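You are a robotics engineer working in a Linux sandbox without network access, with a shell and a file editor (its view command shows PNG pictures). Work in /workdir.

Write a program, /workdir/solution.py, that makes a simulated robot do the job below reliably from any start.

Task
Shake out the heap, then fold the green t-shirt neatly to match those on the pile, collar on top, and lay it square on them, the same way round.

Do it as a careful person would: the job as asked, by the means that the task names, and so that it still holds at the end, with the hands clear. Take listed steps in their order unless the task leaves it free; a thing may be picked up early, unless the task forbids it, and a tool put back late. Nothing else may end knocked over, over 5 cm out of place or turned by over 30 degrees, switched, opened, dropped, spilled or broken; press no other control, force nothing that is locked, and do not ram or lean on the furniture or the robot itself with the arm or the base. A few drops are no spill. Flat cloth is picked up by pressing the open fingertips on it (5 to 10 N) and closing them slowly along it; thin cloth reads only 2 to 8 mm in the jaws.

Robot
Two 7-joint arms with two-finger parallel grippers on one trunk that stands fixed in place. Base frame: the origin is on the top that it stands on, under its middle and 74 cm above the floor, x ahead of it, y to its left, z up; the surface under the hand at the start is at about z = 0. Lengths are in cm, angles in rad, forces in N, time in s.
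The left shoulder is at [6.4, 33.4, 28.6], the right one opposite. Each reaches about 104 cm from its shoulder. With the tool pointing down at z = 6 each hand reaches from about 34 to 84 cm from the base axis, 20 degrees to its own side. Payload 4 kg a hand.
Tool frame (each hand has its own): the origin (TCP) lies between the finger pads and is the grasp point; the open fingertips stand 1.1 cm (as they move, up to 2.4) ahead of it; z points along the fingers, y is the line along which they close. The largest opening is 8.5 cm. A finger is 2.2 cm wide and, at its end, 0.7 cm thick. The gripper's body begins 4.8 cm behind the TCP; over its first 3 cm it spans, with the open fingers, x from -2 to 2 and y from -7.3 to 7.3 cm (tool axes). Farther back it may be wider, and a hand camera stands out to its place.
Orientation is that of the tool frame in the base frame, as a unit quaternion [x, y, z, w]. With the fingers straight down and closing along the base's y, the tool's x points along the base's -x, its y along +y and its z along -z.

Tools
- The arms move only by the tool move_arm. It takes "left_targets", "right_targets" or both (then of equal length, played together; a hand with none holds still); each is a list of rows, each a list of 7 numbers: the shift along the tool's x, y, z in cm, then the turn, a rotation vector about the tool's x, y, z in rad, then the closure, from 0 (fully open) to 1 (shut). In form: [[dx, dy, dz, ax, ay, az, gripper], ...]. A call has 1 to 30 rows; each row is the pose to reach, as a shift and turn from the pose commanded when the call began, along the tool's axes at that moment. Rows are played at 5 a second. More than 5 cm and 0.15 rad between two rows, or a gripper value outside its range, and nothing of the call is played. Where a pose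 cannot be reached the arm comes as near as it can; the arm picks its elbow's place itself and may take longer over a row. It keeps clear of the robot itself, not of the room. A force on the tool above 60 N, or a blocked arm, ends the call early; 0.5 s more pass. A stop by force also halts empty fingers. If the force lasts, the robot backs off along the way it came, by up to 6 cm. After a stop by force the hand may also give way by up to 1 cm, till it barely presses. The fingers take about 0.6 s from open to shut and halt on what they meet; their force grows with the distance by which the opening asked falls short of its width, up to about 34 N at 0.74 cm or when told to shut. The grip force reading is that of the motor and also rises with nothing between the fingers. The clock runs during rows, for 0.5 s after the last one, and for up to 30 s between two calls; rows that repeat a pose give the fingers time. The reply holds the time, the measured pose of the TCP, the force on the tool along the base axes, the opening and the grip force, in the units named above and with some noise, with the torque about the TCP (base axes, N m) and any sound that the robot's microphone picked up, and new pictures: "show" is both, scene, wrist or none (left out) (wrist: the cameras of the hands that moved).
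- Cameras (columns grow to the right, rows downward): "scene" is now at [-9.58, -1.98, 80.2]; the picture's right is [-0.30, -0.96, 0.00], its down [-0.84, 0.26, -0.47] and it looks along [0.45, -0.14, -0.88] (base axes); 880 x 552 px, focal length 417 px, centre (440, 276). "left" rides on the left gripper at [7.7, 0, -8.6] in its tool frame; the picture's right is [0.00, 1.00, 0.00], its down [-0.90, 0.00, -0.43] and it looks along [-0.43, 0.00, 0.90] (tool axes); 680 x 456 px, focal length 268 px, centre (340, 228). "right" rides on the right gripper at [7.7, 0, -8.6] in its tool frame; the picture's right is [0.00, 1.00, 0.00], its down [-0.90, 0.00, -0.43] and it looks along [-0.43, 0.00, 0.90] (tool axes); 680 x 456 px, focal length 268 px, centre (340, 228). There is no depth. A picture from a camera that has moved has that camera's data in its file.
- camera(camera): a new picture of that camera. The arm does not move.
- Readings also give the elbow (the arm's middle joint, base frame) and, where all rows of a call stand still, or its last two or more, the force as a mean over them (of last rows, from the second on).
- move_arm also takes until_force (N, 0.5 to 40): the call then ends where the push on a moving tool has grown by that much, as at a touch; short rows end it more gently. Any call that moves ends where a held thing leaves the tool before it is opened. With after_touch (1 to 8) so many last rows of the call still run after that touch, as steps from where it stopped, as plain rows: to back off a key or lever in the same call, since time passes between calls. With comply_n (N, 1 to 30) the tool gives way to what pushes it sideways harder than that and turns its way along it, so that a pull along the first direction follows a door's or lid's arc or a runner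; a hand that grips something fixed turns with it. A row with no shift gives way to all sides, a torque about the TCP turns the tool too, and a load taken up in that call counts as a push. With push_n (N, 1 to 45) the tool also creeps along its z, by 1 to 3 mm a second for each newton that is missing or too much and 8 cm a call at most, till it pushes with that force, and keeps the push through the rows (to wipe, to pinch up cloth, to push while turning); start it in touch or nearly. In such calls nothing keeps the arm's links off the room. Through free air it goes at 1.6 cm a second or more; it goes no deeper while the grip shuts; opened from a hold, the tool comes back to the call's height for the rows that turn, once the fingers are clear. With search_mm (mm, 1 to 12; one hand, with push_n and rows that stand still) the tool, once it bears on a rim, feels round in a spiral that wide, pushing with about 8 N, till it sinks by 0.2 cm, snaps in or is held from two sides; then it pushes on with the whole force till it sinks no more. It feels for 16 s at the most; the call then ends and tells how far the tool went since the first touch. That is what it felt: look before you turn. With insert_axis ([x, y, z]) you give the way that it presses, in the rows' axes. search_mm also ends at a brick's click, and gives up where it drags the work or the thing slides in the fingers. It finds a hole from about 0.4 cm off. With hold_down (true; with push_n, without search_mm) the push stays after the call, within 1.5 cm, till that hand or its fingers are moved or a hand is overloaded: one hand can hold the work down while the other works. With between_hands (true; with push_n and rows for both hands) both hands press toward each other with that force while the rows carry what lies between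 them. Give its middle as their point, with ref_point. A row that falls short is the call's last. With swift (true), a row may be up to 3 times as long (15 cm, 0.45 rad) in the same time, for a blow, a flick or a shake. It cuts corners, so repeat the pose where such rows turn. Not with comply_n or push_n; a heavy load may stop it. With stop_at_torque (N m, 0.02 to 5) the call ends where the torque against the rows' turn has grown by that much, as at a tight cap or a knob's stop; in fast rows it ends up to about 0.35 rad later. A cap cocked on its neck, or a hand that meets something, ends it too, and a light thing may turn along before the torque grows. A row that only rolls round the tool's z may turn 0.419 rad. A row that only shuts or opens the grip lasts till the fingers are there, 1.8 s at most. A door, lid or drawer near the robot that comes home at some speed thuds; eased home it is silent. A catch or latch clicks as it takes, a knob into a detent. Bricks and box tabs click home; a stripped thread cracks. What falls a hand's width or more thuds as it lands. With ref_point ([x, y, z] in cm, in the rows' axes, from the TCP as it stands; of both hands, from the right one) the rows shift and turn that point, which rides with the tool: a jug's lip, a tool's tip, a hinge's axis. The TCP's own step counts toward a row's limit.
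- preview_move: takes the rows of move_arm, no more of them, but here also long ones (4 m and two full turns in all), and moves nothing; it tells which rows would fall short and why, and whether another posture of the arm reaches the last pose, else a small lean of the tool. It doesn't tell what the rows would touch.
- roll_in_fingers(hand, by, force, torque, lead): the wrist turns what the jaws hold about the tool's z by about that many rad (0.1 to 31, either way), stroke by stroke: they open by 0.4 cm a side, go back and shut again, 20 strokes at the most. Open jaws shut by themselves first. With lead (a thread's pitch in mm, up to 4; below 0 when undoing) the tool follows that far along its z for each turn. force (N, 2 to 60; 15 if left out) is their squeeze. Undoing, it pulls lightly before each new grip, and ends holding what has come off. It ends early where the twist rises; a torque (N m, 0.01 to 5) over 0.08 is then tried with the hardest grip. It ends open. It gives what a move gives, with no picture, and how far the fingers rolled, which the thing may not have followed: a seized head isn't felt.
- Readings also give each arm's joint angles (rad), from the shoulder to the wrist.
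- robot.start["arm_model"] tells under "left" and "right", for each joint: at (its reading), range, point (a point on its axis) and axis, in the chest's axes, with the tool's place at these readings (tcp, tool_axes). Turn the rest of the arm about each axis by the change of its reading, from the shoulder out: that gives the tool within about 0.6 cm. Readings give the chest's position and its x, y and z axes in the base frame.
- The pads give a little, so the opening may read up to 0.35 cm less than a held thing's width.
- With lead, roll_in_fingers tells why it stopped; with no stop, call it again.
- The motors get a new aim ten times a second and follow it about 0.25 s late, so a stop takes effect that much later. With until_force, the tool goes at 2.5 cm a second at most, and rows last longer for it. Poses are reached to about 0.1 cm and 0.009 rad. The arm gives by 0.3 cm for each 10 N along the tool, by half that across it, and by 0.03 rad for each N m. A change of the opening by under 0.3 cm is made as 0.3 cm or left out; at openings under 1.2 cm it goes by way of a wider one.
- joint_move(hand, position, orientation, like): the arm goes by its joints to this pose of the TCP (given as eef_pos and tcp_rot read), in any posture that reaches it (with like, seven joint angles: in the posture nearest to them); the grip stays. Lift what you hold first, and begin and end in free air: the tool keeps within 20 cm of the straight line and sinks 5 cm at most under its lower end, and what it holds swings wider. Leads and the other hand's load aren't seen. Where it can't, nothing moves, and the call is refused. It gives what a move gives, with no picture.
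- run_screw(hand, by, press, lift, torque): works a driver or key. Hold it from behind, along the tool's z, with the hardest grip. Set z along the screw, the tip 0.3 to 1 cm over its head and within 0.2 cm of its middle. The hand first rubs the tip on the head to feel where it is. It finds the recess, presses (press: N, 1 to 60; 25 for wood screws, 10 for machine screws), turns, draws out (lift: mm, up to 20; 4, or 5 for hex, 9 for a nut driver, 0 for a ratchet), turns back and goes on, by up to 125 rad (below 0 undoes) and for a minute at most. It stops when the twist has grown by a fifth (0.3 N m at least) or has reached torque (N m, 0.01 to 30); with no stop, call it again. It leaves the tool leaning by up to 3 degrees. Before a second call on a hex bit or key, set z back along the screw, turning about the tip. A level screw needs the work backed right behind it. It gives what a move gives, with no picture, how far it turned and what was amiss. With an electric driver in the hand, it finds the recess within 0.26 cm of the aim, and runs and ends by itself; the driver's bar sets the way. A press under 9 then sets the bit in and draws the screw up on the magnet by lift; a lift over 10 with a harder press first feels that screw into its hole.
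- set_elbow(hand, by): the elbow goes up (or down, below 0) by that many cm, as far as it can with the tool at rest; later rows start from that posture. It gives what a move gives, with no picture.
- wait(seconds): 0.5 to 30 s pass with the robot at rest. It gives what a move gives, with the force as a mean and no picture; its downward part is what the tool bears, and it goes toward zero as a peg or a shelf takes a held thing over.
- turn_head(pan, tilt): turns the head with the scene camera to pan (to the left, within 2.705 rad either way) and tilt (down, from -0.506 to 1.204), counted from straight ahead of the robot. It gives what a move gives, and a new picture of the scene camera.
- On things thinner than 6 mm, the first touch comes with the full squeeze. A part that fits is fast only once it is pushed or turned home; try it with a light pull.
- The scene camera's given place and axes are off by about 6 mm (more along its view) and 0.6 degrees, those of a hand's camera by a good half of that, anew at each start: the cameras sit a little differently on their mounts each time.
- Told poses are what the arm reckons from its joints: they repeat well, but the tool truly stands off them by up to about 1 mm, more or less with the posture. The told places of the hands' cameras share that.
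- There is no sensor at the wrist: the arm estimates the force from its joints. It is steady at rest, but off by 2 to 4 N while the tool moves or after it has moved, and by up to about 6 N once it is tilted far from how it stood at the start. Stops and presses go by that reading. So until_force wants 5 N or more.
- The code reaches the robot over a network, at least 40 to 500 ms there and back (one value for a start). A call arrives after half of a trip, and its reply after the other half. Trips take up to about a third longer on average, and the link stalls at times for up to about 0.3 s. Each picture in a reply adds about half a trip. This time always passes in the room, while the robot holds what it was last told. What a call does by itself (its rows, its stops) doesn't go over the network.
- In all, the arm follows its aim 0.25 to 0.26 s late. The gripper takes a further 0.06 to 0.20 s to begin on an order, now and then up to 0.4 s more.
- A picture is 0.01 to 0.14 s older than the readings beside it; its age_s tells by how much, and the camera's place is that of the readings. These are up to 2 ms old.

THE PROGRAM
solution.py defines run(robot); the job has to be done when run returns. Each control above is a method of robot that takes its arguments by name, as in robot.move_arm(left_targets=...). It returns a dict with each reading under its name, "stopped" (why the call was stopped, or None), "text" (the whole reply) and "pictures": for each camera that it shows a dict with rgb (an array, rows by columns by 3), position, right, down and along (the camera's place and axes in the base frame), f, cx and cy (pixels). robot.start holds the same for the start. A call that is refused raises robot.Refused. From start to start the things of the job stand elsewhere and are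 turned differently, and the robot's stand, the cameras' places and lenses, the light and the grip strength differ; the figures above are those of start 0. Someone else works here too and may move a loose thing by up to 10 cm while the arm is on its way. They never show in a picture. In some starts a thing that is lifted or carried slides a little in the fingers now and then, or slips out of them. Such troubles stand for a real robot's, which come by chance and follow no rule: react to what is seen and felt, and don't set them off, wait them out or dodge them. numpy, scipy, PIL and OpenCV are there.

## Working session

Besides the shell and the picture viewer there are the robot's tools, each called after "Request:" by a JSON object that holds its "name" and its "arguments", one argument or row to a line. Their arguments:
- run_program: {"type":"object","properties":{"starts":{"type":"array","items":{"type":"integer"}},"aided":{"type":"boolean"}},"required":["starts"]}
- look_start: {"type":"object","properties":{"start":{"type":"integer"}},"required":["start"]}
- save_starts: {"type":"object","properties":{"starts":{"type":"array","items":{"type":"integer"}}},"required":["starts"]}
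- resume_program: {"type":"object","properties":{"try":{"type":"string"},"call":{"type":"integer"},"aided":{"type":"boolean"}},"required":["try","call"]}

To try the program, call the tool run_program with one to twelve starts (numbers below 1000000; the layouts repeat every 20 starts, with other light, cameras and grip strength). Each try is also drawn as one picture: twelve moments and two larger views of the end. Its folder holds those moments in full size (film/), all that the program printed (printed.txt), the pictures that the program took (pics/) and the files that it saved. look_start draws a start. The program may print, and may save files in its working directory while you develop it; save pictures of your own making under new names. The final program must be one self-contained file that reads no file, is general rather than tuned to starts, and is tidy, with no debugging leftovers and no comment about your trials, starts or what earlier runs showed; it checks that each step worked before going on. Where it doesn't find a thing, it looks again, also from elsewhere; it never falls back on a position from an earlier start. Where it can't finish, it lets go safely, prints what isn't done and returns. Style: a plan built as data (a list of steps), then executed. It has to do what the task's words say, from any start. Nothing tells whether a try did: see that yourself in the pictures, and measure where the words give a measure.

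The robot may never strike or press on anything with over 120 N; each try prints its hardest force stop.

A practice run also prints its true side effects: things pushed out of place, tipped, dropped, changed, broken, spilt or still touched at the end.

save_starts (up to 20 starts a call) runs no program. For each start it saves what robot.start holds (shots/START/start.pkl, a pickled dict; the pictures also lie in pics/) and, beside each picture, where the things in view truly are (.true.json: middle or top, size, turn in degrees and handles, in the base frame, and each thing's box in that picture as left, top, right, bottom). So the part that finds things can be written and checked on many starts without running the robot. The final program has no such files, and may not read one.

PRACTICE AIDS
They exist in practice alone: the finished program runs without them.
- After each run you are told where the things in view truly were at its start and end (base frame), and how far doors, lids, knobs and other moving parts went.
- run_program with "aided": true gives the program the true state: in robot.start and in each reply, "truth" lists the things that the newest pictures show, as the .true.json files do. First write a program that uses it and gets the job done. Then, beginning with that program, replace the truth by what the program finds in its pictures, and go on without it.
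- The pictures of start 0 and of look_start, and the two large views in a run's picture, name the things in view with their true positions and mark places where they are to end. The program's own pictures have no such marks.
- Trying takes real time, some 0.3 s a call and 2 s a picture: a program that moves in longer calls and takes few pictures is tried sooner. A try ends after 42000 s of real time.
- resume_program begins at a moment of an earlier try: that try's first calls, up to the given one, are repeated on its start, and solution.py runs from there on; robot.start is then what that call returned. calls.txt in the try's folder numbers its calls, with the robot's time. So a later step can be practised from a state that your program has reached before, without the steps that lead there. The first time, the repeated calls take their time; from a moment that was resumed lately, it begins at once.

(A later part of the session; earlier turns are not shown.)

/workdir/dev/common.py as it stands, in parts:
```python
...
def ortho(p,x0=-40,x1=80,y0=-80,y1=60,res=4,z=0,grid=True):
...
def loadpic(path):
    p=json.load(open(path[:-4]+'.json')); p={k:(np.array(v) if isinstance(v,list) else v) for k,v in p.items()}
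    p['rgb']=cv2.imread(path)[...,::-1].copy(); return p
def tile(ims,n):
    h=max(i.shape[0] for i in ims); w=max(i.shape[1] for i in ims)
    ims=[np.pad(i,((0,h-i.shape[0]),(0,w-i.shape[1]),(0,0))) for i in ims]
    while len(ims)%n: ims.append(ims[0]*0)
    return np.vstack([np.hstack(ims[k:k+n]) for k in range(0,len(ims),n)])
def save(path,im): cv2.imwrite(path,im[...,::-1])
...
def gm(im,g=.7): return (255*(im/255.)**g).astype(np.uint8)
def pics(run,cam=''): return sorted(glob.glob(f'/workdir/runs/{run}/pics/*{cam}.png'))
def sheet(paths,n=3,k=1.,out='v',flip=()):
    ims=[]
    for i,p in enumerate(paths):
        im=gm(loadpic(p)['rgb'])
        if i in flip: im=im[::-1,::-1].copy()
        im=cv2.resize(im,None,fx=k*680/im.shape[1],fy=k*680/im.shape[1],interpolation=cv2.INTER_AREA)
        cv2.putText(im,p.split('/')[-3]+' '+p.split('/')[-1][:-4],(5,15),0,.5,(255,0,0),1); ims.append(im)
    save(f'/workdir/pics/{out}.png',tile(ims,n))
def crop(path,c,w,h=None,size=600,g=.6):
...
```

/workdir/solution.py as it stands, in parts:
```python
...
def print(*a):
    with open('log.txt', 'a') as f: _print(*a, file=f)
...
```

Request:
{"name": "run_program", "arguments": {
  "starts": [0,1,2,3,6,7,11,12,13,14,17,18],
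  "aided": true
}}

```text
start 0: the program ran to its end; ended at 94 s after 27 calls; force stops 0; side effects: none; picture: runs/005_start0/film.png
truly, at the start (base frame, cm): green club t-shirt middle [24.3, -17.7, 3.4], its own corners (two of the hem, then the upper outer ends) [[28.8, -11.1, 0.1], [25.2, -17.3, 0.1], [13.7, -15.3, 0.1], [33.7, -18.3, 0.1]], the middle of its top edge [17.0, -23.0, 0.8], 19% lying open; folded green t-shirt middle [42.0, -34.9, 5.2], turned 129.0 degrees; folded green t-shirt middle [40.8, -35.2, 3.1], turned 130.0 degrees; folded green t-shirt middle [41.5, -35.0, 1.0], turned 128.0 degrees
truly, at the end (base frame, cm): green club t-shirt middle [35.7, -5.3, 2.7], its own corners (two of the hem, then the upper outer ends) [[36.8, -15.5, 1.2], [46.2, -0.8, 0.2], [33.1, -0.2, 1.6], [35.2, -12.3, 1.1]], the middle of its top edge [26.1, -8.0, 0.2], 20% lying open; folded green t-shirt middle [42.0, -34.9, 5.2], turned 129.0 degrees; folded green t-shirt middle [40.8, -35.2, 3.1], turned 130.0 degrees; folded green t-shirt middle [41.5, -35.0, 1.0], turned 128.0 degrees

start 1: the program ran to its end; ended at 111 s after 28 calls; force stops 0; side effects: none; picture: runs/005_start1/film.png
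truly, at the start (base frame, cm): green club t-shirt middle [27.8, -10.8, 3.4], its own corners (two of the hem, then the upper outer ends) [[31.5, -3.8, 0.1], [28.5, -10.3, 0.1], [16.9, -9.5, 0.1], [37.1, -10.4, 0.1]], the middle of its top edge [21.0, -16.8, 0.8], 20% lying open; folded green t-shirt middle [45.5, -28.1, 5.2], turned 150.0 degrees; folded green t-shirt middle [44.9, -29.1, 3.1], turned 151.0 degrees; folded green t-shirt middle [45.8, -29.0, 1.0], turned 148.0 degrees
truly, at the end (base frame, cm): green club t-shirt middle [36.6, -4.9, 2.8], its own corners (two of the hem, then the upper outer ends) [[37.1, -14.8, 1.0], [39.0, -7.7, 0.2], [41.5, 1.4, 1.1], [40.2, -10.2, 0.9]], the middle of its top edge [29.6, -7.7, 0.9], 19% lying open; folded green t-shirt middle [45.5, -28.1, 5.2], turned 150.0 degrees; folded green t-shirt middle [44.9, -29.1, 3.1], turned 151.0 degrees; folded green t-shirt middle [45.8, -29.0, 1.0], turned 148.0 degrees

start 2: the program ran to its end; ended at 86 s after 27 calls; force stops 0; side effects: none; picture: runs/005_start2/film.png
truly, at the start (base frame, cm): green club t-shirt middle [22.5, -15.1, 3.4], its own corners (two of the hem, then the upper outer ends) [[28.6, -9.9, 0.1], [23.4, -14.9, 0.1], [12.9, -9.9, 0.1], [31.3, -18.2, 0.1]], the middle of its top edge [14.0, -18.2, 0.8], 20% lying open; folded green t-shirt middle [39.1, -33.5, 5.2], turned 112.0 degrees; folded green t-shirt middle [38.2, -33.7, 3.1], turned 113.0 degrees; folded green t-shirt middle [39.2, -34.1, 1.0], turned 110.0 degrees
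truly, at the end (base frame, cm): green club t-shirt middle [34.8, -4.4, 2.6], its own corners (two of the hem, then the upper outer ends) [[32.3, -17.2, 0.2], [42.0, -9.5, 0.2], [36.0, 1.2, 0.5], [28.0, -5.4, 4.0]], the middle of its top edge [27.8, -8.7, 0.2], 19% lying open; folded green t-shirt middle [39.1, -33.5, 5.2], turned 112.0 degrees; folded green t-shirt middle [38.2, -33.7, 3.1], turned 113.0 degrees; folded green t-shirt middle [39.2, -34.1, 1.0], turned 110.0 degrees; pressure gauge middle [-2.5, 37.9, 1.0], turned 143.0 degrees

start 3: the program ran to its end; ended at 95 s after 27 calls; force stops 0; side effects: none; picture: runs/005_start3/film.png
truly, at the start (base frame, cm): green club t-shirt middle [25.9, -8.4, 3.4], its own corners (two of the hem, then the upper outer ends) [[32.9, -4.5, 0.1], [26.8, -8.4, 0.1], [17.5, -1.2, 0.1], [33.9, -13.2, 0.1]], the middle of its top edge [16.9, -9.6, 0.8], 20% lying open; folded green t-shirt middle [34.1, -32.6, 5.2], turned 160.0 degrees; folded green t-shirt middle [33.3, -33.2, 3.1], turned 161.0 degrees; folded green t-shirt middle [34.1, -32.8, 1.0], turned 159.0 degrees
truly, at the end (base frame, cm): green club t-shirt middle [35.7, -6.1, 2.8], its own corners (two of the hem, then the upper outer ends) [[31.2, -18.2, 0.2], [42.5, -7.8, 0.1], [31.4, 3.1, 1.5], [36.4, -11.4, 0.1]], the middle of its top edge [29.6, -6.6, 0.1], 21% lying open; folded green t-shirt middle [34.1, -32.6, 5.2], turned 160.0 degrees; folded green t-shirt middle [33.3, -33.2, 3.1], turned 161.0 degrees; folded green t-shirt middle [34.1, -32.8, 1.0], turned 159.0 degrees

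start 6: the program ran to its end; ended at 103 s after 27 calls; force stops 0; side effects: none; picture: runs/005_start6/film.png
truly, at the start (base frame, cm): green club t-shirt middle [24.2, -16.9, 3.4], its own corners (two of the hem, then the upper outer ends) [[26.4, -9.2, 0.1], [24.9, -16.3, 0.1], [13.3, -17.9, 0.1], [33.3, -14.6, 0.1]], the middle of its top edge [18.9, -24.2, 0.8], 20% lying open; folded green t-shirt middle [38.1, -32.8, 5.2], turned 117.0 degrees; folded green t-shirt middle [37.0, -32.9, 3.1], turned 118.0 degrees; folded green t-shirt middle [37.9, -33.2, 1.0], turned 116.0 degrees
truly, at the end (base frame, cm): green club t-shirt middle [38.6, -32.6, 7.0], its own corners (two of the hem, then the upper outer ends) [[37.6, -41.4, 7.0], [34.3, -32.1, 6.4], [32.8, -25.3, 6.7], [38.2, -43.3, 3.3]], the middle of its top edge [26.8, -36.7, 7.6], 37% lying open; folded green t-shirt middle [38.1, -32.8, 5.2], turned 117.0 degrees; folded green t-shirt middle [37.0, -32.9, 3.1], turned 118.0 degrees; folded green t-shirt middle [37.9, -33.2, 1.0], turned 116.0 degrees

start 7: the program ran to its end; ended at 85 s after 27 calls; force stops 0; side effects: none; picture: runs/005_start7/film.png
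truly, at the start (base frame, cm): green club t-shirt middle [28.4, -11.8, 3.4], its own corners (two of the hem, then the upper outer ends) [[33.9, -6.1, 0.1], [29.3, -11.6, 0.1], [18.3, -7.6, 0.1], [37.5, -14.0, 0.1]], the middle of its top edge [20.3, -15.8, 0.8], 20% lying open; folded green t-shirt middle [46.0, -32.2, 5.2], turned 152.0 degrees; folded green t-shirt middle [45.3, -33.1, 3.1], turned 153.0 degrees; folded green t-shirt middle [46.2, -33.0, 1.0], turned 151.0 degrees
truly, at the end (base frame, cm): green club t-shirt middle [34.2, -5.2, 2.5], its own corners (two of the hem, then the upper outer ends) [[33.6, -10.9, 0.2], [40.4, -8.8, 0.2], [36.0, -2.7, 1.2], [30.5, -7.9, 1.5]], the middle of its top edge [26.1, -8.9, 0.6], 20% lying open; folded green t-shirt middle [46.0, -32.2, 5.2], turned 152.0 degrees; folded green t-shirt middle [45.3, -33.1, 3.1], turned 153.0 degrees; folded green t-shirt middle [46.2, -33.0, 1.0], turned 151.0 degrees; pressure gauge middle [-2.5, 37.9, 1.0], turned 143.0 degrees

start 11: the program ran to its end; ended at 93 s after 27 calls; force stops 0; side effects: none; picture: runs/005_start11/film.png
truly, at the start (base frame, cm): green club t-shirt middle [29.6, -14.3, 3.4], its own corners (two of the hem, then the upper outer ends) [[32.3, -6.8, 0.1], [30.2, -13.7, 0.1], [18.6, -14.4, 0.1], [38.8, -12.6, 0.1]], the middle of its top edge [23.7, -21.2, 0.8], 20% lying open; folded green t-shirt middle [51.0, -27.7, 5.2], turned 121.0 degrees; folded green t-shirt middle [49.6, -27.6, 3.1], turned 122.0 degrees; folded green t-shirt middle [50.6, -27.9, 1.0], turned 120.0 degrees
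truly, at the end (base frame, cm): green club t-shirt middle [53.8, -26.8, 6.9], its own corners (two of the hem, then the upper outer ends) [[55.4, -38.6, 1.5], [42.3, -19.4, 3.9], [46.7, -22.0, 6.8], [50.0, -34.2, 6.7]], the middle of its top edge [41.2, -31.9, 6.5], 37% lying open; folded green t-shirt middle [51.0, -27.7, 5.2], turned 121.0 degrees; folded green t-shirt middle [49.6, -27.6, 3.1], turned 122.0 degrees; folded green t-shirt middle [50.6, -27.9, 1.0], turned 120.0 degrees

start 12: the program ran to its end; ended at 122 s after 29 calls; force stops 0; side effects: none; picture: runs/005_start12/film.png
truly, at the start (base frame, cm): green club t-shirt middle [27.5, -11.6, 3.4], its own corners (two of the hem, then the upper outer ends) [[30.7, -4.3, 0.1], [28.3, -11.1, 0.1], [16.6, -11.1, 0.1], [36.8, -10.5, 0.1]], the middle of its top edge [21.3, -18.1, 0.8], 20% lying open; folded green t-shirt middle [42.3, -28.6, 5.2], turned 162.0 degrees; folded green t-shirt middle [41.5, -29.2, 3.1], turned 163.0 degrees; folded green t-shirt middle [42.2, -28.8, 1.0], turned 161.0 degrees
truly, at the end (base frame, cm): green club t-shirt middle [46.2, -20.5, 6.5], its own corners (two of the hem, then the upper outer ends) [[45.6, -31.6, 6.5], [52.5, -17.9, 1.2], [37.1, -18.9, 7.0], [44.7, -31.7, 6.3]], the middle of its top edge [42.1, -23.8, 6.7], 24% lying open; folded green t-shirt middle [42.3, -28.6, 5.2], turned 162.0 degrees; folded green t-shirt middle [41.5, -29.2, 3.1], turned 163.0 degrees; folded green t-shirt middle [42.2, -28.8, 1.0], turned 161.0 degrees

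start 13: the program ran to its end; ended at 95 s after 27 calls; force stops 0; side effects: none; picture: runs/005_start13/film.png
truly, at the start (base frame, cm): green club t-shirt middle [21.3, -16.2, 3.4], its own corners (two of the hem, then the upper outer ends) [[27.1, -10.8, 0.1], [22.2, -16.0, 0.1], [11.5, -11.5, 0.1], [30.3, -18.9, 0.1]], the middle of its top edge [13.0, -19.7, 0.8], 20% lying open; folded green t-shirt middle [38.9, -32.8, 5.2], turned 141.0 degrees; folded green t-shirt middle [38.4, -34.0, 3.1], turned 142.0 degrees; folded green t-shirt middle [39.0, -33.7, 1.0], turned 140.0 degrees
truly, at the end (base frame, cm): green club t-shirt middle [34.2, -4.9, 2.2], its own corners (two of the hem, then the upper outer ends) [[30.7, -16.8, 0.2], [40.4, -8.5, 0.1], [34.8, 0.6, 0.6], [32.4, -12.1, 0.5]], the middle of its top edge [22.9, -8.9, 0.8], 21% lying open; folded green t-shirt middle [38.9, -32.8, 5.2], turned 141.0 degrees; folded green t-shirt middle [38.4, -34.0, 3.1], turned 142.0 degrees; folded green t-shirt middle [39.0, -33.7, 1.0], turned 140.0 degrees; pressure gauge middle [-2.5, 37.9, 1.0], turned 143.0 degrees

start 14: the program ran to its end; ended at 97 s after 27 calls; force stops 0; side effects: none; picture: runs/005_start14/film.png
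truly, at the start (base frame, cm): green club t-shirt middle [25.7, -14.2, 3.4], its own corners (two of the hem, then the upper outer ends) [[27.8, -6.4, 0.1], [26.4, -13.5, 0.1], [14.8, -15.2, 0.1], [34.8, -11.7, 0.1]], the middle of its top edge [20.4, -21.5, 0.8], 20% lying open; folded green t-shirt middle [35.7, -33.7, 5.2], turned 154.0 degrees; folded green t-shirt middle [35.0, -34.5, 3.1], turned 155.0 degrees; folded green t-shirt middle [35.9, -34.3, 1.0], turned 153.0 degrees
truly, at the end (base frame, cm): green club t-shirt middle [35.1, -5.0, 2.2], its own corners (two of the hem, then the upper outer ends) [[30.8, -19.4, 0.2], [41.9, -7.9, 0.2], [38.2, -1.6, 1.4], [34.7, -6.0, 1.0]], the middle of its top edge [21.0, -5.2, 0.2], 23% lying open; folded green t-shirt middle [35.7, -33.7, 5.2], turned 154.0 degrees; folded green t-shirt middle [35.0, -34.5, 3.1], turned 155.0 degrees; folded green t-shirt middle [35.9, -34.3, 1.0], turned 153.0 degrees

start 17: the program ran to its end; ended at 91 s after 27 calls; force stops 0; side effects: none; picture: runs/005_start17/film.png
truly, at the start (base frame, cm): green club t-shirt middle [25.0, -4.0, 3.4], its own corners (two of the hem, then the upper outer ends) [[31.0, 1.3, 0.1], [25.9, -3.8, 0.1], [15.4, 1.1, 0.1], [33.9, -7.0, 0.1]], the middle of its top edge [16.6, -7.2, 0.8], 20% lying open; folded green t-shirt middle [41.2, -30.8, 5.2], turned 131.0 degrees; folded green t-shirt middle [40.1, -31.2, 3.1], turned 132.0 degrees; folded green t-shirt middle [40.8, -31.0, 1.0], turned 130.0 degrees
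truly, at the end (base frame, cm): green club t-shirt middle [43.7, -30.2, 6.9], its own corners (two of the hem, then the upper outer ends) [[42.6, -38.9, 6.8], [36.4, -28.7, 6.8], [32.0, -25.1, 3.8], [42.4, -39.3, 7.3]], the middle of its top edge [33.6, -39.9, 6.3], 39% lying open; folded green t-shirt middle [41.2, -30.8, 5.2], turned 131.0 degrees; folded green t-shirt middle [40.1, -31.2, 3.1], turned 132.0 degrees; folded green t-shirt middle [40.8, -31.0, 1.0], turned 130.0 degrees

start 18: the program ran to its end; ended at 89 s after 27 calls; force stops 0; side effects: none; picture: runs/005_start18/film.png
truly, at the start (base frame, cm): green club t-shirt middle [26.4, -5.8, 3.4], its own corners (two of the hem, then the upper outer ends) [[29.5, 1.5, 0.1], [27.1, -5.3, 0.1], [15.5, -5.4, 0.1], [35.7, -4.6, 0.1]], the middle of its top edge [20.2, -12.4, 0.8], 20% lying open; folded green t-shirt middle [40.9, -30.0, 5.2], turned 154.0 degrees; folded green t-shirt middle [40.2, -30.9, 3.1], turned 155.0 degrees; folded green t-shirt middle [41.1, -30.7, 1.0], turned 153.0 degrees
truly, at the end (base frame, cm): green club t-shirt middle [35.4, -3.6, 2.5], its own corners (two of the hem, then the upper outer ends) [[32.7, -11.6, 0.2], [43.4, -7.8, 0.2], [37.3, 1.4, 1.0], [33.1, -6.8, 2.5]], the middle of its top edge [26.8, -6.8, 0.8], 22% lying open; folded green t-shirt middle [40.9, -30.0, 5.2], turned 154.0 degrees; folded green t-shirt middle [40.2, -30.9, 3.1], turned 155.0 degrees; folded green t-shirt middle [41.1, -30.7, 1.0], turned 153.0 degrees; pressure gauge middle [-2.5, 37.9, 1.0], turned 143.0 degrees
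```

```bash
cd /workdir/runs; ls; cut -c1-230 005_start17/log.txt; ls 005_start17/pics | grep png | tr '\n' ' '; cat 005_start17/calls.txt | cut -c1-120
```

```text
002_start0
003_start1
003_start16
003_start7
004_start0
004_start1
004_start11
004_start12
004_start14
004_start15
004_start16
004_start17
004_start18
004_start3
004_start7
004_start9
005_start0
005_start1
005_start11
005_start12
005_start13
005_start14
005_start17
005_start18
005_start2
005_start3
005_start6
005_start7
variant 10 25 5 A
like [ 1.12  0.27  0.    1.81 -0.21  1.24  2.78] 0.01
[jump] t=2.9 real=7 stop=None 
    left p=[14.89, -0.0, 24.02] F=[1.6, -0.4, 0.6] w=8.53 g=0.1 q=[1.107, 0.265, -0.016, 1.813, -0.213, 1.232, 2.772]
    T [25.0, -4.0, 3.4] [[31.0, 1.3, 0.1], [25.9, -3.8, 0.1], [15.4, 1.1, 0.1], [33.9, -7.0, 0.1]] [16.6, -7.2, 0.8] 0.2
like [ 0.65  0.32  0.    1.71 -0.11  1.21 -0.77] 0.0
[jump] t=8.9 real=23 stop=None 
    right p=[34.68, -7.11, 24.02] F=[2.5, -1.9, -0.7] w=8.53 g=0.1 q=[0.632, 0.323, -0.024, 1.703, -0.099, 1.216, -0.773]
    T [25.0, -4.0, 3.4] [[31.0, 1.3, 0.1], [25.9, -3.8, 0.1], [15.4, 1.1, 0.1], [33.9, -7.0, 0.1]] [16.6, -7.2, 0.8] 0.2
[G1 down] t=11.4 real=172 stop=None 
    left p=[15.71, -0.06, 2.64] F=[2.6, 1.1, 12.7] w=3.89 g=4.7 q=[0.927, 0.702, -0.257, 2.04, -0.061, 0.583, 2.726] 
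    right p=[35.06, -7.16, 2.59] F=[-0.1, -0.3, 7.9] w=3.23 g=0.5 q=[0.609, 0.693, -0.045, 1.962, -0.138, 0.585, -0.691]
    T [25.0, -4.0, 3.3] [[31.0, 1.3, 0.1], [25.9, -3.8, 0.1], [15.2, 0.8, 0.1], [33.8, -6.9, 0.1]] [16.6, -7.2, 0.8] 0.19
[G1 shut] t=17.1 real=857 stop=None 
    left p=[15.59, -0.3, 2.81] F=[-1.2, 0.0, 11.0] w=0.4 g=28.6 q=[0.922, 0.7, -0.264, 2.037, -0.063, 0.585, 2.728] 
    right p=[35.12, -6.99, 2.7] F=[0.1, 1.7, 8.9] w=0.4 g=2.6 q=[0.607, 0.691, -0.049, 1.958, -0.138, 0.585, -0.686]
    T [25.0, -4.1, 3.3] [[31.0, 1.3, 0.2], [25.9, -3.8, 0.1], [14.8, 0.1, 0.1], [33.8, -7.6, 0.1]] [16.6, -7.3, 0.8] 0.18
[lift] t=20.0 real=1182 stop=None 
    left p=[21.5, 21.67, 39.75] F=[3.7, -7.5, -3.1] w=0.44 g=29.2 q=[0.597, -0.293, -0.014, 1.805, -0.007, 1.628, 2.189] 
    right p=[40.57, -19.43, 39.9] F=[-0.2, 6.8, -0.6] w=0.23 g=28.7 q=[0.529, 0.138, 0.194, 1.414, -0.03, 1.599, -1.211]
    T [33.0, 1.2, 30.4] [[39.1, -11.8, 12.0], [31.0, 15.2, 13.0], [21.1, 21.7, 36.9], [40.5, -19.5, 36.8]] [28.8, 2.2, 29.7] 0.2
[shake] t=22.5 real=1418 stop=None 
    left p=[21.29, 21.77, 41.98] F=[0.9, -6.1, -2.8] w=0.48 g=29.1 q=[0.614, -0.298, -0.005, 1.737, -0.003, 1.698, 2.182] 
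    right p=[40.62, -19.74, 42.02] F=[-1.3, 8.8, -0.3] w=0.23 g=28.3 q=[0.503, 0.14, 0.175, 1.346, -0.026, 1.667, -1.206]
    T [32.7, 1.1, 32.7] [[39.7, -11.3, 14.2], [30.2, 14.8, 15.3], [20.9, 21.8, 39.1], [40.6, -19.8, 38.9]] [28.4, 2.1, 32.4] 0.18
[lay1] t=25.2 real=1661 stop=None 
    left p=[10.16, 10.1, 10.94] F=[1.0, 1.2, 2.3] w=0.4 g=28.9 q=[1.014, 0.244, -0.438, 2.433, 0.216, 0.503, 1.162] 
    right p=[25.13, -21.83, 10.75] F=[0.1, -0.6, 1.4] w=0.23 g=28.8 q=[0.653, 0.197, 0.141, 2.482, -0.045, 0.473, -1.349]
    T [22.1, -4.3, 2.7] [[40.4, -12.6, 0.2], [27.7, 14.7, 0.3], [9.8, 10.1, 8.1], [25.3, -22.6, 7.8]] [15.2, -4.3, 0.2] 0.46
[release] t=27.0 real=1829 stop=None 
    left p=[8.89, 12.86, 25.97] F=[0.5, 1.4, -0.8] w=3.8 g=0.1 q=[0.85, -0.215, -0.445, 2.182, -0.101, 1.157, 1.55] 
    right p=[26.3, -24.52, 25.99] F=[1.5, 1.5, -0.6] w=3.84 g=0.1 q=[0.606, -0.159, 0.178, 2.162, 0.035, 1.143, -1.319]
    T [22.1, -4.5, 1.4] [[40.4, -12.6, 0.2], [27.7, 14.7, 0.3], [8.4, 11.5, 0.1], [25.0, -26.2, 0.9]] [15.2, -4.3, 0.2] 0.49
[] t=30.5 real=1857 stop=None 
    left p=[28.26, 9.21, 19.86] F=[0.4, 1.6, 0.3] w=3.53 g=0.1 q=[-1.335, -0.695, -1.515, 2.011, -0.724, 1.272, -0.347] 
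    right p=[35.96, -7.15, 20.01] F=[-0.9, 0.0, 1.1] w=3.53 g=0.1 q=[0.7, 0.326, -0.014, 1.834, 0.009, 0.983, -0.283]
    T [22.1, -4.5, 1.4] [[40.4, -12.6, 0.2], [27.7, 14.7, 0.3], [8.4, 11.5, 0.1], [25.0, -26.2, 0.9]] [15.2, -4.3, 0.2] 0.49
[G2 down] t=32.3 real=1906 stop=None 
    left p=[28.14, 9.15, 2.6] F=[0.8, 0.2, 6.3] w=3.23 g=0.3 q=[-1.597, -0.955, -1.936, 2.234, -1.225, 0.946, 0.021] 
    right p=[35.83, -7.18, 2.56] F=[1.9, 1.4, 7.8] w=3.23 g=0.3 q=[0.705, 0.66, -0.01, 2.032, 0.021, 0.449, -0.3]
    T [22.1, -4.5, 1.4] [[40.4, -12.7, 0.2], [27.8, 14.6, 0.5], [8.4, 11.5, 0.1], [25.0, -26.2, 0.9]] [15.2, -4.3, 0.2] 0.49
[G2 shut] t=38.0 real=2454 stop=None 
    left p=[28.29, 9.02, 2.67] F=[2.2, -0.8, 8.9] w=0.44 g=4.2 q=[-1.595, -0.953, -1.936, 2.234, -1.229, 0.942, 0.03] 
    right p=[35.8, -6.98, 2.66] F=[-0.4, 2.7, 7.5] w=0.61 g=5.3 q=[0.696, 0.656, -0.021, 2.037, 0.017, 0.442, -0.293]
    T [22.4, -4.4, 1.4] [[40.4, -11.1, 0.2], [28.9, 13.2, 1.0], [8.7, 11.5, 0.1], [25.1, -26.0, 0.9]] [15.4, -4.2, 0.2] 0.47
[lift2] t=40.9 real=2702 stop=None 
    left p=[22.76, 9.14, 44.74] F=[2.2, -1.9, -1.5] w=0.23 g=28.9 q=[-0.899, -0.391, -1.19, 1.424, -0.375, 1.855, -0.41] 
    right p=[23.46, -8.14, 44.68] F=[0.8, 2.5, -0.2] w=0.36 g=28.7 q=[0.904, -0.01, -0.054, 1.422, 0.003, 1.735, -0.922]
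    T [20.9, -1.0, 22.4] [[27.9, -6.2, 37.8], [25.0, 8.1, 37.8], [17.4, 10.7, 10.0], [23.8, -12.5, 9.1]] [19.8, -0.2, 2.3] 0.19
[shake] t=43.1 real=2842 stop=None 
    left p=[22.69, 9.23, 46.05] F=[0.2, -2.9, 0.8] w=0.23 g=28.7 q=[-0.897, -0.377, -1.187, 1.382, -0.37, 1.89, -0.422] 
    right p=[23.24, -8.36, 46.07] F=[0.9, 1.8, 1.2] w=0.36 g=28.8 q=[0.885, -0.012, -0.075, 1.379, 0.005, 1.778, -0.922]
    T [21.1, -1.2, 23.7] [[27.8, -6.4, 39.3], [24.9, 8.1, 39.1], [17.1, 9.5, 11.2], [24.4, -12.2, 10.5]] [20.4, -0.9, 3.8] 0.18
[lay2] t=46.9 real=3106 stop=None 
    left p=[49.59, 10.23, 5.0] F=[-0.3, -3.6, 1.9] w=0.23 g=28.8 q=[-2.142, -0.974, -2.14, 1.653, -0.925, 1.063, 0.26] 
    right p=[50.1, -7.48, 5.03] F=[0.1, 3.7, 3.0] w=0.36 g=29.4 q=[0.56, 0.77, 0.058, 1.613, -0.049, 0.761, -0.447]
    T [29.8, -1.1, 0.8] [[51.8, -6.4, 0.2], [50.7, 8.2, -1.6], [15.4, 11.5, 1.8], [22.9, -11.2, 0.4]] [10.0, -2.6, 0.5] 0.72
[release] t=50.1 real=3350 stop=None 
    left p=[22.0, 6.09, 23.95] F=[0.4, 0.8, 0.7] w=3.84 g=0.1 q=[-1.141, -0.25, -1.911, 1.967, -0.258, 1.103, 0.384]
    T [29.6, -1.4, 0.4] [[51.8, -6.4, 0.2], [43.0, 3.8, -11.1], [15.4, 11.6, 1.8], [22.9, -11.2, 0.4]] [10.0, -2.6, 0.5] 0.64
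span 34.73754533829657
[G3 down] t=53.1 real=3615 stop=None 
    left p=[15.32, -9.05, 2.65] F=[0.8, 0.5, 9.6] w=3.23 g=0.9 q=[-1.358, -0.822, -2.4, 1.901, -0.822, 0.745, -0.593]
    T [29.6, -1.4, 0.3] [[51.8, -6.4, 0.2], [43.3, 4.1, -11.2], [15.4, 11.6, 1.8], [22.9, -11.2, 0.4]] [10.0, -2.6, 0.5] 0.65
[G3 shut] t=55.1 real=3819 stop=None 
    left p=[15.42, -9.08, 2.73] F=[1.1, -2.4, 9.8] w=0.36 g=28.8 q=[-1.361, -0.819, -2.4, 1.902, -0.826, 0.747, -0.588]
    T [29.6, -1.4, 0.3] [[51.8, -6.4, 0.2], [43.3, 4.1, -11.2], [15.4, 11.6, 1.8], [22.9, -11.1, 0.4]] [10.1, -2.9, 0.5] 0.64
[lift3] t=58.4 real=4070 stop=None 
    left p=[8.45, 14.72, 39.23] F=[1.3, -0.8, -1.8] w=0.36 g=29.3 q=[-0.906, 0.302, -2.346, 1.773, 0.01, 1.686, -0.693] 
    right p=[33.26, -9.78, 39.53] F=[1.1, -0.5, -0.9] w=0.36 g=29.2 q=[0.85, 0.103, 0.178, 1.468, -0.026, 1.576, -1.456]
    T [18.8, 4.5, 26.5] [[34.5, -12.0, 30.8], [35.4, -10.0, 14.6], [12.4, 12.9, 5.9], [8.9, 8.4, 24.2]] [6.9, 19.3, 30.6] 0.15
[layA] t=61.4 real=4284 stop=None 
    left p=[22.62, 29.0, 19.4] F=[-0.1, 0.7, 1.1] w=0.36 g=28.5 q=[-0.922, 0.651, -1.756, 2.264, 0.538, 1.288, -0.389] 
    right p=[47.33, 4.41, 19.36] F=[0.0, -2.3, 0.6] w=0.36 g=28.7 q=[0.813, 0.677, 0.157, 1.257, -0.113, 1.218, -1.435]
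    T [31.6, 17.5, 7.9] [[48.5, 2.2, 10.6], [44.3, -1.1, 0.2], [15.9, 15.7, 0.2], [22.6, 22.3, 4.6]] [20.4, 33.3, 10.7] 0.29
[layB] t=64.9 real=4608 stop=None 
    left p=[4.8, 11.41, 3.46] F=[1.4, -0.6, 1.1] w=0.36 g=28.7 q=[0.876, 0.644, -0.646, 2.485, 0.644, 0.288, -1.293] 
    right p=[29.48, -13.33, 3.46] F=[1.6, 0.5, 2.3] w=0.36 g=28.8 q=[0.744, 0.543, 0.077, 2.311, -0.164, 0.295, -1.307]
    T [21.0, 7.1, 0.8] [[34.5, -11.0, 0.3], [42.3, -2.7, 0.2], [15.9, 15.5, 0.1], [13.8, 13.3, 0.8]] [5.3, 19.9, 0.2] 0.62
[release] t=69.4 real=4748 stop=None 
    left p=[25.15, 21.93, 29.96] F=[-0.5, -1.6, -2.1] w=3.36 g=0.1 q=[-1.306, 0.367, -2.164, 2.03, 0.307, 1.337, -1.745] 
    right p=[36.04, -21.91, 30.06] F=[2.4, 1.6, 0.9] w=3.44 g=0.2 q=[0.468, 0.049, 0.126, 1.833, -0.009, 1.264, 0.449]
    T [21.1, 7.2, 0.8] [[34.5, -11.0, 0.2], [42.3, -2.7, 0.2], [15.9, 15.5, 0.1], [14.1, 13.3, 0.8]] [5.6, 20.1, 0.2] 0.62
[G4 down] t=72.6 real=4802 stop=None 
    left p=[30.05, 10.21, 2.59] F=[1.0, 2.6, 10.1] w=5.0 g=1.4 q=[0.016, 0.787, -0.744, 2.192, 0.656, 0.442, -1.998] 
    right p=[19.15, -0.72, 2.62] F=[1.2, 2.4, 10.2] w=4.96 g=2.3 q=[1.398, 0.581, 0.171, 2.368, 0.37, 0.017, -1.021]
    T [21.1, 7.1, 0.7] [[34.3, -11.0, 0.2], [42.2, -2.7, 0.2], [15.9, 15.5, 0.1], [14.1, 13.3, 0.8]] [5.6, 20.0, 0.2] 0.62
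[G4 shut] t=78.3 real=5512 stop=None 
    left p=[30.19, 10.08, 2.89] F=[0.6, -0.6, 14.3] w=0.76 g=11.4 q=[0.005, 0.784, -0.754, 2.189, 0.649, 0.447, -1.988] 
    right p=[19.12, -0.55, 2.89] F=[2.4, 1.7, 17.3] w=0.67 g=14.0 q=[1.4, 0.574, 0.171, 2.372, 0.367, 0.016, -1.021]
    T [21.6, 6.7, 0.8] [[32.6, -10.0, 0.2], [40.9, -1.2, 0.2], [17.0, 14.4, 0.2], [15.4, 12.0, 0.8]] [7.2, 18.8, 0.2] 0.56
[lift4] t=80.7 real=5644 stop=None 
    left p=[30.12, 10.07, 27.47] F=[0.9, 0.4, -0.1] w=0.67 g=8.6 q=[-0.445, 0.421, -1.346, 1.826, 0.18, 1.204, -1.726] 
    right p=[19.11, -0.61, 27.33] F=[1.1, 0.4, -0.5] w=0.61 g=12.4 q=[1.168, 0.019, -0.103, 1.979, 0.122, 0.965, -0.721]
    T [23.8, 4.2, 15.7] [[21.8, 0.2, 8.3], [31.1, 8.4, 8.9], [33.6, 10.0, 7.6], [20.5, 1.0, 8.5]] [20.3, 4.7, 2.4] 0.14
[carry] t=85.0 real=5861 stop=None 
    left p=[29.59, -29.62, 32.03] F=[-0.3, 1.3, 0.7] w=0.67 g=8.2 q=[0.768, 0.476, -0.476, 1.553, -0.105, 0.412, -2.8] 
    right p=[39.41, -41.93, 32.73] F=[-0.4, 0.1, 0.3] w=0.61 g=12.1 q=[0.358, 0.166, 0.632, 1.648, 0.017, 1.44, 2.29]
    T [35.1, -38.3, 21.1] [[40.0, -41.6, 13.3], [32.6, -32.3, 14.4], [31.7, -29.6, 12.0], [39.2, -42.4, 13.8]] [35.2, -40.0, 7.9] 0.13
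[place] t=88.2 real=6229 stop=None 
    left p=[44.25, -16.85, 10.48] F=[0.1, -0.5, 1.3] w=0.67 g=8.5 q=[0.169, 0.946, -0.789, 1.798, -0.052, 0.04, -2.241] 
    right p=[54.21, -29.06, 11.19] F=[-0.4, -1.2, 3.5] w=0.61 g=12.3 q=[0.407, 0.723, 0.466, 1.543, -0.246, 1.056, 2.133]
    T [43.6, -30.2, 7.0] [[42.6, -38.9, 6.8], [36.4, -28.7, 6.9], [32.0, -25.1, 3.8], [42.4, -39.2, 7.4]] [33.6, -39.9, 6.3] 0.36
[release] t=91.0 real=6380 stop=None 
    left p=[36.0, -4.99, 30.1] F=[-0.3, -0.5, 1.4] w=3.36 g=0.2 q=[-0.117, 0.37, -1.021, 1.759, -0.052, 0.787, -2.173] 
    right p=[45.11, -30.8, 32.02] F=[0.7, 0.2, 0.6] w=3.4 g=0.1 q=[0.45, 0.218, 0.639, 1.616, -0.274, 1.377, 1.628]
    T [43.7, -30.2, 6.9] [[42.6, -38.9, 6.8], [36.4, -28.7, 6.8], [32.0, -25.1, 3.8], [42.4, -39.3, 7.3]] [33.6, -39.9, 6.3] 0.39
000_left.png 000_right.png 000_scene.png 004_left.png 004_right.png 005_left.png 005_right.png 007_scene.png 011_left.png 011_right.png 011_scene.png 012_left.png 012_right.png 013_left.png 013_right.png 015_left.png 015_right.png 018_scene.png 019_left.png 019_right.png 019_scene.png 020_left.png 020_scene.png 021_left.png 022_left.png 024_left.png 024_right.png 024_scene.png 025_left.png 025_right.png 025_scene.png 026_left.png 026_right.png 026_scene.png 027_left.png 027_right.png 027_scene.png 028_left.png 028_right.png 029_left.png 029_right.png 031_left.png 031_right.png 031_scene.png 032_left.png 032_right.png 032_scene.png 033_left.png 033_right.png 033_scene.png 034_left.png 034_right.png 034_scene.png 1 2.9 s joint_move
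2 8.9 s joint_move
3 11.4 s move_arm
4 17.1 s move_arm
5 20.0 s move_arm
6 22.5 s move_arm
7 25.2 s move_arm
8 27.0 s move_arm
9 30.5 s move_arm
10 32.3 s move_arm
11 38.0 s move_arm
12 40.9 s move_arm
13 43.1 s move_arm
14 46.9 s move_arm
15 50.1 s move_arm
16 53.1 s move_arm
17 55.1 s move_arm
18 58.4 s move_arm
19 61.4 s move_arm
20 64.9 s move_arm
21 69.4 s move_arm
22 72.6 s move_arm
23 78.3 s move_arm
24 80.7 s move_arm
25 85.0 s move_arm
26 88.2 s move_arm
27 91.0 s move_arm
```

View /workdir/runs/005_start17/film.png

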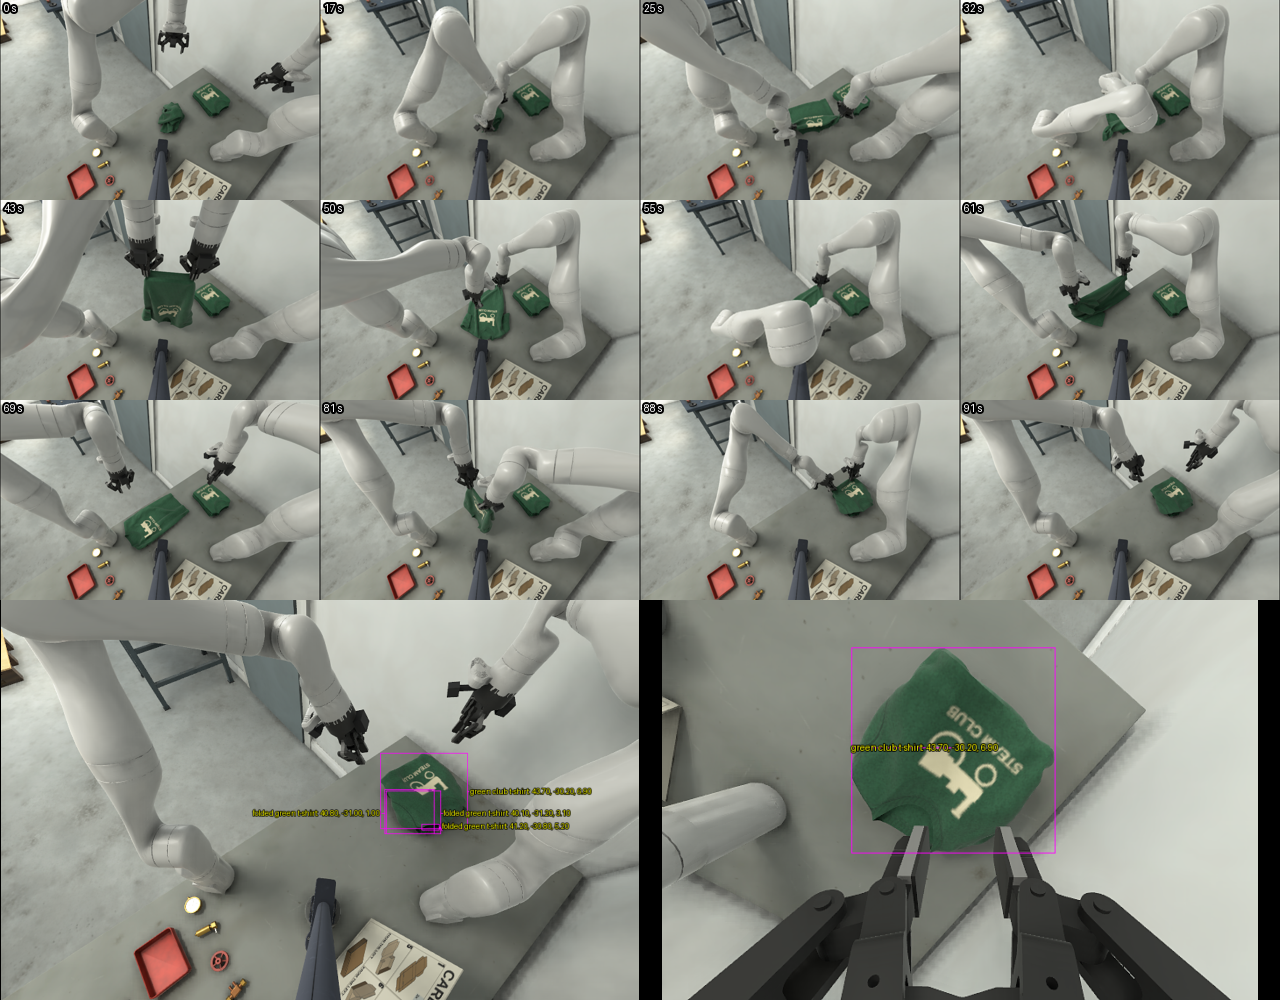

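```bash
cd /workdir/runs; for d in 005_*; do echo "== $d $(head -1 $d/log.txt)"; grep -E "^\[" $d/log.txt | sed -E 's/^\[([^]]*)\] t=([0-9.]+) real=([0-9]+) stop=(.{4}).*/\1:\2:\3/' | tr '\n' ' ' ; echo; grep '!' $d/log.txt | cut -c1-200; done
```

```text
== 005_start0 variant 0 21 3.5 B
jump:3.3:8 jump:11.0:26 G1 down:12.9:93 G1 shut:18.8:830 lift:22.4:1238 shake:25.0:1496 lay1:27.7:1746 release:29.6:1891 :33.4:1927 G2 down:35.3:1970 G2 shut:41.2:2557 lift2:44.3:2836 shake:46.5:2976 lay2:50.7:3349 release:54.3:3647 G3 down:57.4:3857 G3 shut:58.8:3930 lift3:62.2:4141 layA:65.0:4392 layB:68.4:4737 release:73.1:5029 G4 down:77.2:5046 G4 shut:78.7:5054 lift4:81.2:5067 carry:85.6:5089 place:89.9:5109 release:94.1:5126 
== 005_start1 variant 1 23 3.5 A
jump:3.4:9 jump:10.6:29 G1 down:12.7:98 G1 shut:19.1:850 lift:23.1:1296 shake:26.1:1547 lay1:29.1:1801 release:31.6:1966 :36.0:1981 G2 down:38.3:2028 G2 shut:40.3:2215 lift2:44.0:2578 shake:46.4:2771 lay2:50.8:3138 release:55.1:3486 G3 down:58.7:3743 G3 shut:60.5:3878 lift3:64.4:4127 layA:68.6:4416 layB:72.7:4821 release:77.7:5080 G4 down:81.4:5096 G4 shut:83.4:5104 lift4:86.3:5121 carry:95.1:5162 carry:100.6:5189 place:105.3:5212 release:110.4:5233 
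== 005_start11 variant 6 25 5 B
jump:3.8:9 jump:11.4:29 G1 down:13.2:106 G1 shut:15.4:357 lift:18.7:737 shake:21.1:1011 lay1:23.9:1295 release:25.9:1448 :29.4:1460 G2 down:31.0:1508 G2 shut:36.7:2021 lift2:39.6:2285 shake:41.6:2445 lay2:45.5:2746 release:48.6:2962 G3 down:51.5:3139 G3 shut:57.1:3626 lift3:60.4:3922 layA:63.2:4139 layB:66.5:4412 release:70.7:4568 G4 down:74.5:4624 G4 shut:80.2:5343 lift4:82.4:5536 carry:86.4:5731 place:89.5:5998 release:92.6:6174 
== 005_start12 variant 7 27 5 A
jump:3.8:9 jump:11.1:30 G1 down:13.0:108 G1 shut:19.0:873 lift:23.1:1349 shake:25.8:1625 lay1:28.5:1951 release:30.6:2117 :34.5:2139 G2 down:36.5:2181 G2 shut:42.5:2738 lift2:45.9:2991 shake:48.1:3163 lay2:52.2:3506 release:56.0:3824 G3 down:59.2:4034 G3 shut:65.0:4562 lift3:68.5:4882 layA:72.4:5221 layB:76.9:5555 release:81.6:5645 G4 down:85.6:5692 G4 shut:91.6:6186 lift4:94.2:6382 carry:102.3:6766 carry:106.8:6956 place:110.3:7160 release:117.5:7324 release:121.5:7335 
== 005_start13 variant 8 21 5 C
jump:3.0:8 jump:9.6:25 G1 down:11.6:96 G1 shut:17.6:788 lift:21.3:1179 shake:24.0:1407 lay1:27.0:1653 release:29.0:1817 :33.1:1834 G2 down:35.1:1898 G2 shut:41.1:2549 lift2:44.5:2883 shake:46.8:3034 lay2:51.1:3452 release:54.8:3816 G3 down:58.1:4073 G3 shut:59.6:4187 lift3:63.2:4460 layA:66.3:4740 layB:69.9:5103 release:74.7:5372 G4 down:78.1:5421 G4 shut:79.8:5501 lift4:82.4:5512 carry:86.9:5528 place:90.5:5542 release:94.2:5555 
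== 005_start14 variant 9 23 5 B
jump:4.2:11 jump:11.9:33 G1 down:13.9:109 G1 shut:19.8:856 lift:23.5:1269 shake:26.1:1581 lay1:29.0:1936 release:31.1:2067 :35.0:2081 G2 down:37.0:2136 G2 shut:43.0:2715 lift2:46.2:2987 shake:48.5:3176 lay2:52.7:3571 release:56.1:3874 G3 down:59.3:4080 G3 shut:60.7:4181 lift3:64.2:4433 layA:67.2:4705 layB:70.8:5084 release:75.4:5304 G4 down:79.6:5321 G4 shut:81.4:5331 lift4:83.9:5350 carry:88.9:5382 place:92.5:5403 release:96.6:5419 
== 005_start17 variant 10 25 5 A
jump:2.9:7 jump:8.9:23 G1 down:11.4:172 G1 shut:17.1:857 lift:20.0:1182 shake:22.5:1418 lay1:25.2:1661 release:27.0:1829 :30.5:1857 G2 down:32.3:1906 G2 shut:38.0:2454 lift2:40.9:2702 shake:43.1:2842 lay2:46.9:3106 release:50.1:3350 G3 down:53.1:3615 G3 shut:55.1:3819 lift3:58.4:4070 layA:61.4:4284 layB:64.9:4608 release:69.4:4748 G4 down:72.6:4802 G4 shut:78.3:5512 lift4:80.7:5644 carry:85.0:5861 place:88.2:6229 release:91.0:6380 
== 005_start18 variant 11 27 5 C
jump:3.3:9 jump:10.1:26 G1 down:12.0:92 G1 shut:17.7:844 lift:21.0:1207 shake:23.5:1416 lay1:26.1:1623 release:28.1:1737 :32.1:1754 G2 down:33.8:1816 G2 shut:39.6:2350 lift2:42.7:2646 shake:44.8:2836 lay2:48.9:3178 release:52.3:3463 G3 down:55.3:3713 G3 shut:56.4:3795 lift3:59.7:4015 layA:62.5:4213 layB:66.0:4547 release:70.6:4736 G4 down:74.1:4834 G4 shut:75.6:4911 lift4:77.9:4923 carry:82.3:4943 place:85.7:4957 release:89.0:4973 
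== 005_start2 variant 2 25 3.5 C
jump:2.4:7 jump:8.7:24 G1 down:11.1:140 G1 shut:16.9:876 lift:20.5:1252 shake:22.9:1455 lay1:25.5:1667 release:27.6:1798 :31.1:1814 G2 down:32.9:1865 G2 shut:38.6:2439 lift2:41.5:2713 shake:43.6:2885 lay2:47.5:3176 release:50.9:3458 G3 down:53.8:3716 G3 shut:54.9:3806 lift3:58.1:4034 layA:61.1:4234 layB:64.6:4617 release:69.0:4821 G4 down:72.0:4834 G4 shut:73.3:4840 lift4:75.5:4851 carry:79.2:4869 place:83.1:4886 release:85.5:4897 
== 005_start3 variant 3 27 3.5 B
jump:2.7:8 jump:8.8:24 G1 down:10.7:93 G1 shut:16.4:835 lift:19.9:1195 shake:22.4:1396 lay1:25.9:1703 release:27.8:1825 :32.6:1844 G2 down:34.4:1900 G2 shut:40.2:2403 lift2:43.2:2701 shake:45.4:2901 lay2:49.4:3260 release:52.8:3550 G3 down:55.8:3791 G3 shut:57.1:3899 lift3:60.6:4122 layA:64.2:4377 layB:68.5:4811 release:73.0:5044 G4 down:77.0:5061 G4 shut:78.8:5070 lift4:81.2:5084 carry:86.9:5111 place:90.6:5131 release:95.2:5153 
== 005_start6 variant 4 21 3.5 A
jump:4.2:10 jump:12.3:33 G1 down:14.4:110 G1 shut:16.4:340 lift:20.7:940 shake:23.8:1264 lay1:26.9:1667 release:29.1:1918 :33.5:1946 G2 down:35.9:1994 G2 shut:42.3:2645 lift2:45.9:2926 shake:48.4:3112 lay2:52.8:3451 release:57.0:3760 G3 down:60.7:3967 G3 shut:63.3:4137 lift3:67.1:4423 layA:70.6:4656 layB:74.4:4990 release:79.7:5225 G4 down:83.4:5297 G4 shut:86.3:5515 lift4:89.3:5640 carry:94.1:5875 place:98.2:6236 release:102.2:6408 
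== 005_start7 variant 5 23 3.5 C
jump:3.1:9 jump:9.7:25 G1 down:11.6:95 G1 shut:17.4:800 lift:20.7:1175 shake:23.2:1372 lay1:25.9:1599 release:27.9:1748 :31.8:1765 G2 down:33.6:1827 G2 shut:35.0:1945 lift2:38.0:2228 shake:40.3:2438 lay2:44.4:2812 release:47.9:3053 G3 down:50.9:3285 G3 shut:52.2:3403 lift3:55.5:3698 layA:58.2:3896 layB:61.5:4138 release:66.0:4301 G4 down:69.0:4313 G4 shut:70.7:4320 lift4:73.0:4332 carry:77.2:4354 place:81.2:4372 release:84.7:4386 
```

```bash
cd /workdir/runs; ls -ld --time-style=full-iso 005_*/film.png 005_*/solution.py 004_start0/film.png 004_start9/film.png| cut -c30-; cd ../dev; python3 - <<'E'
from common import *
S=[0,1,2,3,6,7,11,12,13,14,17,18]
import re
for k,name in enumerate(['lift','rel1','shake2','lay2','rel2','lift3','layA','layB','strip','lift4','carry','place','end']):
    pass
for s in S:
    ps=pics(f'005_start{s}','scene'); print(s,len(ps),[p[-13:-10] for p in ps])
def sh(idx,out,box=(260,60,680,480)):
    ims=[]
    for s in S:
        p=pics(f'005_start{s}','scene')[idx]; P=loadpic(p)
        im=gm(ortho(P,-10,62,-42,38,5.5)); cv2.putText(im,str(s),(30,40),0,1,(255,0,0),2); ims.append(im)
    save(f'/workdir/pics/{out}.png',tile(ims,4))
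sh(2,'a'); sh(4,'b'); sh(5,'c'); sh(9,'d')
E
```

```text
372 1970-01-01 00:00:00.000000000 +0000 004_start0/film.png
105 1970-01-01 00:00:00.000000000 +0000 004_start9/film.png
247 1970-01-01 00:00:00.000000000 +0000 005_start0/film.png
084 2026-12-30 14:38:54.602463727 +0000 005_start0/solution.py
193 1970-01-01 00:00:00.000000000 +0000 005_start1/film.png
084 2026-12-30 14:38:54.311354125 +0000 005_start1/solution.py
290 1970-01-01 00:00:00.000000000 +0000 005_start11/film.png
084 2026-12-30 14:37:50.595385092 +0000 005_start11/solution.py
791 1970-01-01 00:00:00.000000000 +0000 005_start12/film.png
084 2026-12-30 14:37:47.611670780 +0000 005_start12/solution.py
156 1970-01-01 00:00:00.000000000 +0000 005_start13/film.png
084 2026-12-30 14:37:50.984296969 +0000 005_start13/solution.py
494 1970-01-01 00:00:00.000000000 +0000 005_start14/film.png
084 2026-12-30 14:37:51.131432630 +0000 005_start14/solution.py
346 1970-01-01 00:00:00.000000000 +0000 005_start17/film.png
084 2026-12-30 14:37:50.682638927 +0000 005_start17/solution.py
798 1970-01-01 00:00:00.000000000 +0000 005_start18/film.png
084 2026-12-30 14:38:48.613333284 +0000 005_start18/solution.py
525 1970-01-01 00:00:00.000000000 +0000 005_start2/film.png
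084 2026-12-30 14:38:48.981124142 +0000 005_start2/solution.py
351 1970-01-01 00:00:00.000000000 +0000 005_start3/film.png
084 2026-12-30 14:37:50.332249408 +0000 005_start3/solution.py
602 1970-01-01 00:00:00.000000000 +0000 005_start6/film.png
084 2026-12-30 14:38:55.753202159 +0000 005_start6/solution.py
936 1970-01-01 00:00:00.000000000 +0000 005_start7/film.png
084 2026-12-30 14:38:51.172438392 +0000 005_start7/solution.py
0 14 ['000', '007', '011', '018', '019', '020', '023', '024', '025', '026', '030', '031', '032', '033']
1 15 ['000', '007', '011', '018', '019', '020', '024', '025', '026', '027', '031', '032', '033', '034', '035']
2 14 ['000', '007', '011', '018', '019', '020', '023', '024', '025', '026', '029', '030', '031', '032']
3 14 ['000', '007', '011', '018', '019', '020', '023', '024', '025', '026', '030', '031', '032', '033']
6 14 ['000', '006', '010', '017', '018', '019', '023', '024', '025', '026', '030', '031', '032', '033']
7 14 ['000', '007', '011', '017', '018', '019', '022', '023', '024', '025', '028', '029', '030', '031']
11 14 ['000', '006', '010', '017', '018', '019', '023', '024', '025', '026', '030', '031', '032', '033']
12 16 ['000', '007', '011', '018', '019', '020', '024', '025', '026', '027', '031', '032', '033', '034', '035', '036']
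13 14 ['000', '007', '011', '018', '019', '020', '023', '024', '025', '026', '030', '031', '032', '033']
14 14 ['000', '007', '011', '018', '019', '020', '023', '024', '025', '026', '030', '031', '032', '033']
17 14 ['000', '007', '011', '018', '019', '020', '024', '025', '026', '027', '031', '032', '033', '034']
18 14 ['000', '007', '011', '018', '019', '020', '023', '024', '025', '026', '030', '031', '032', '033']
```

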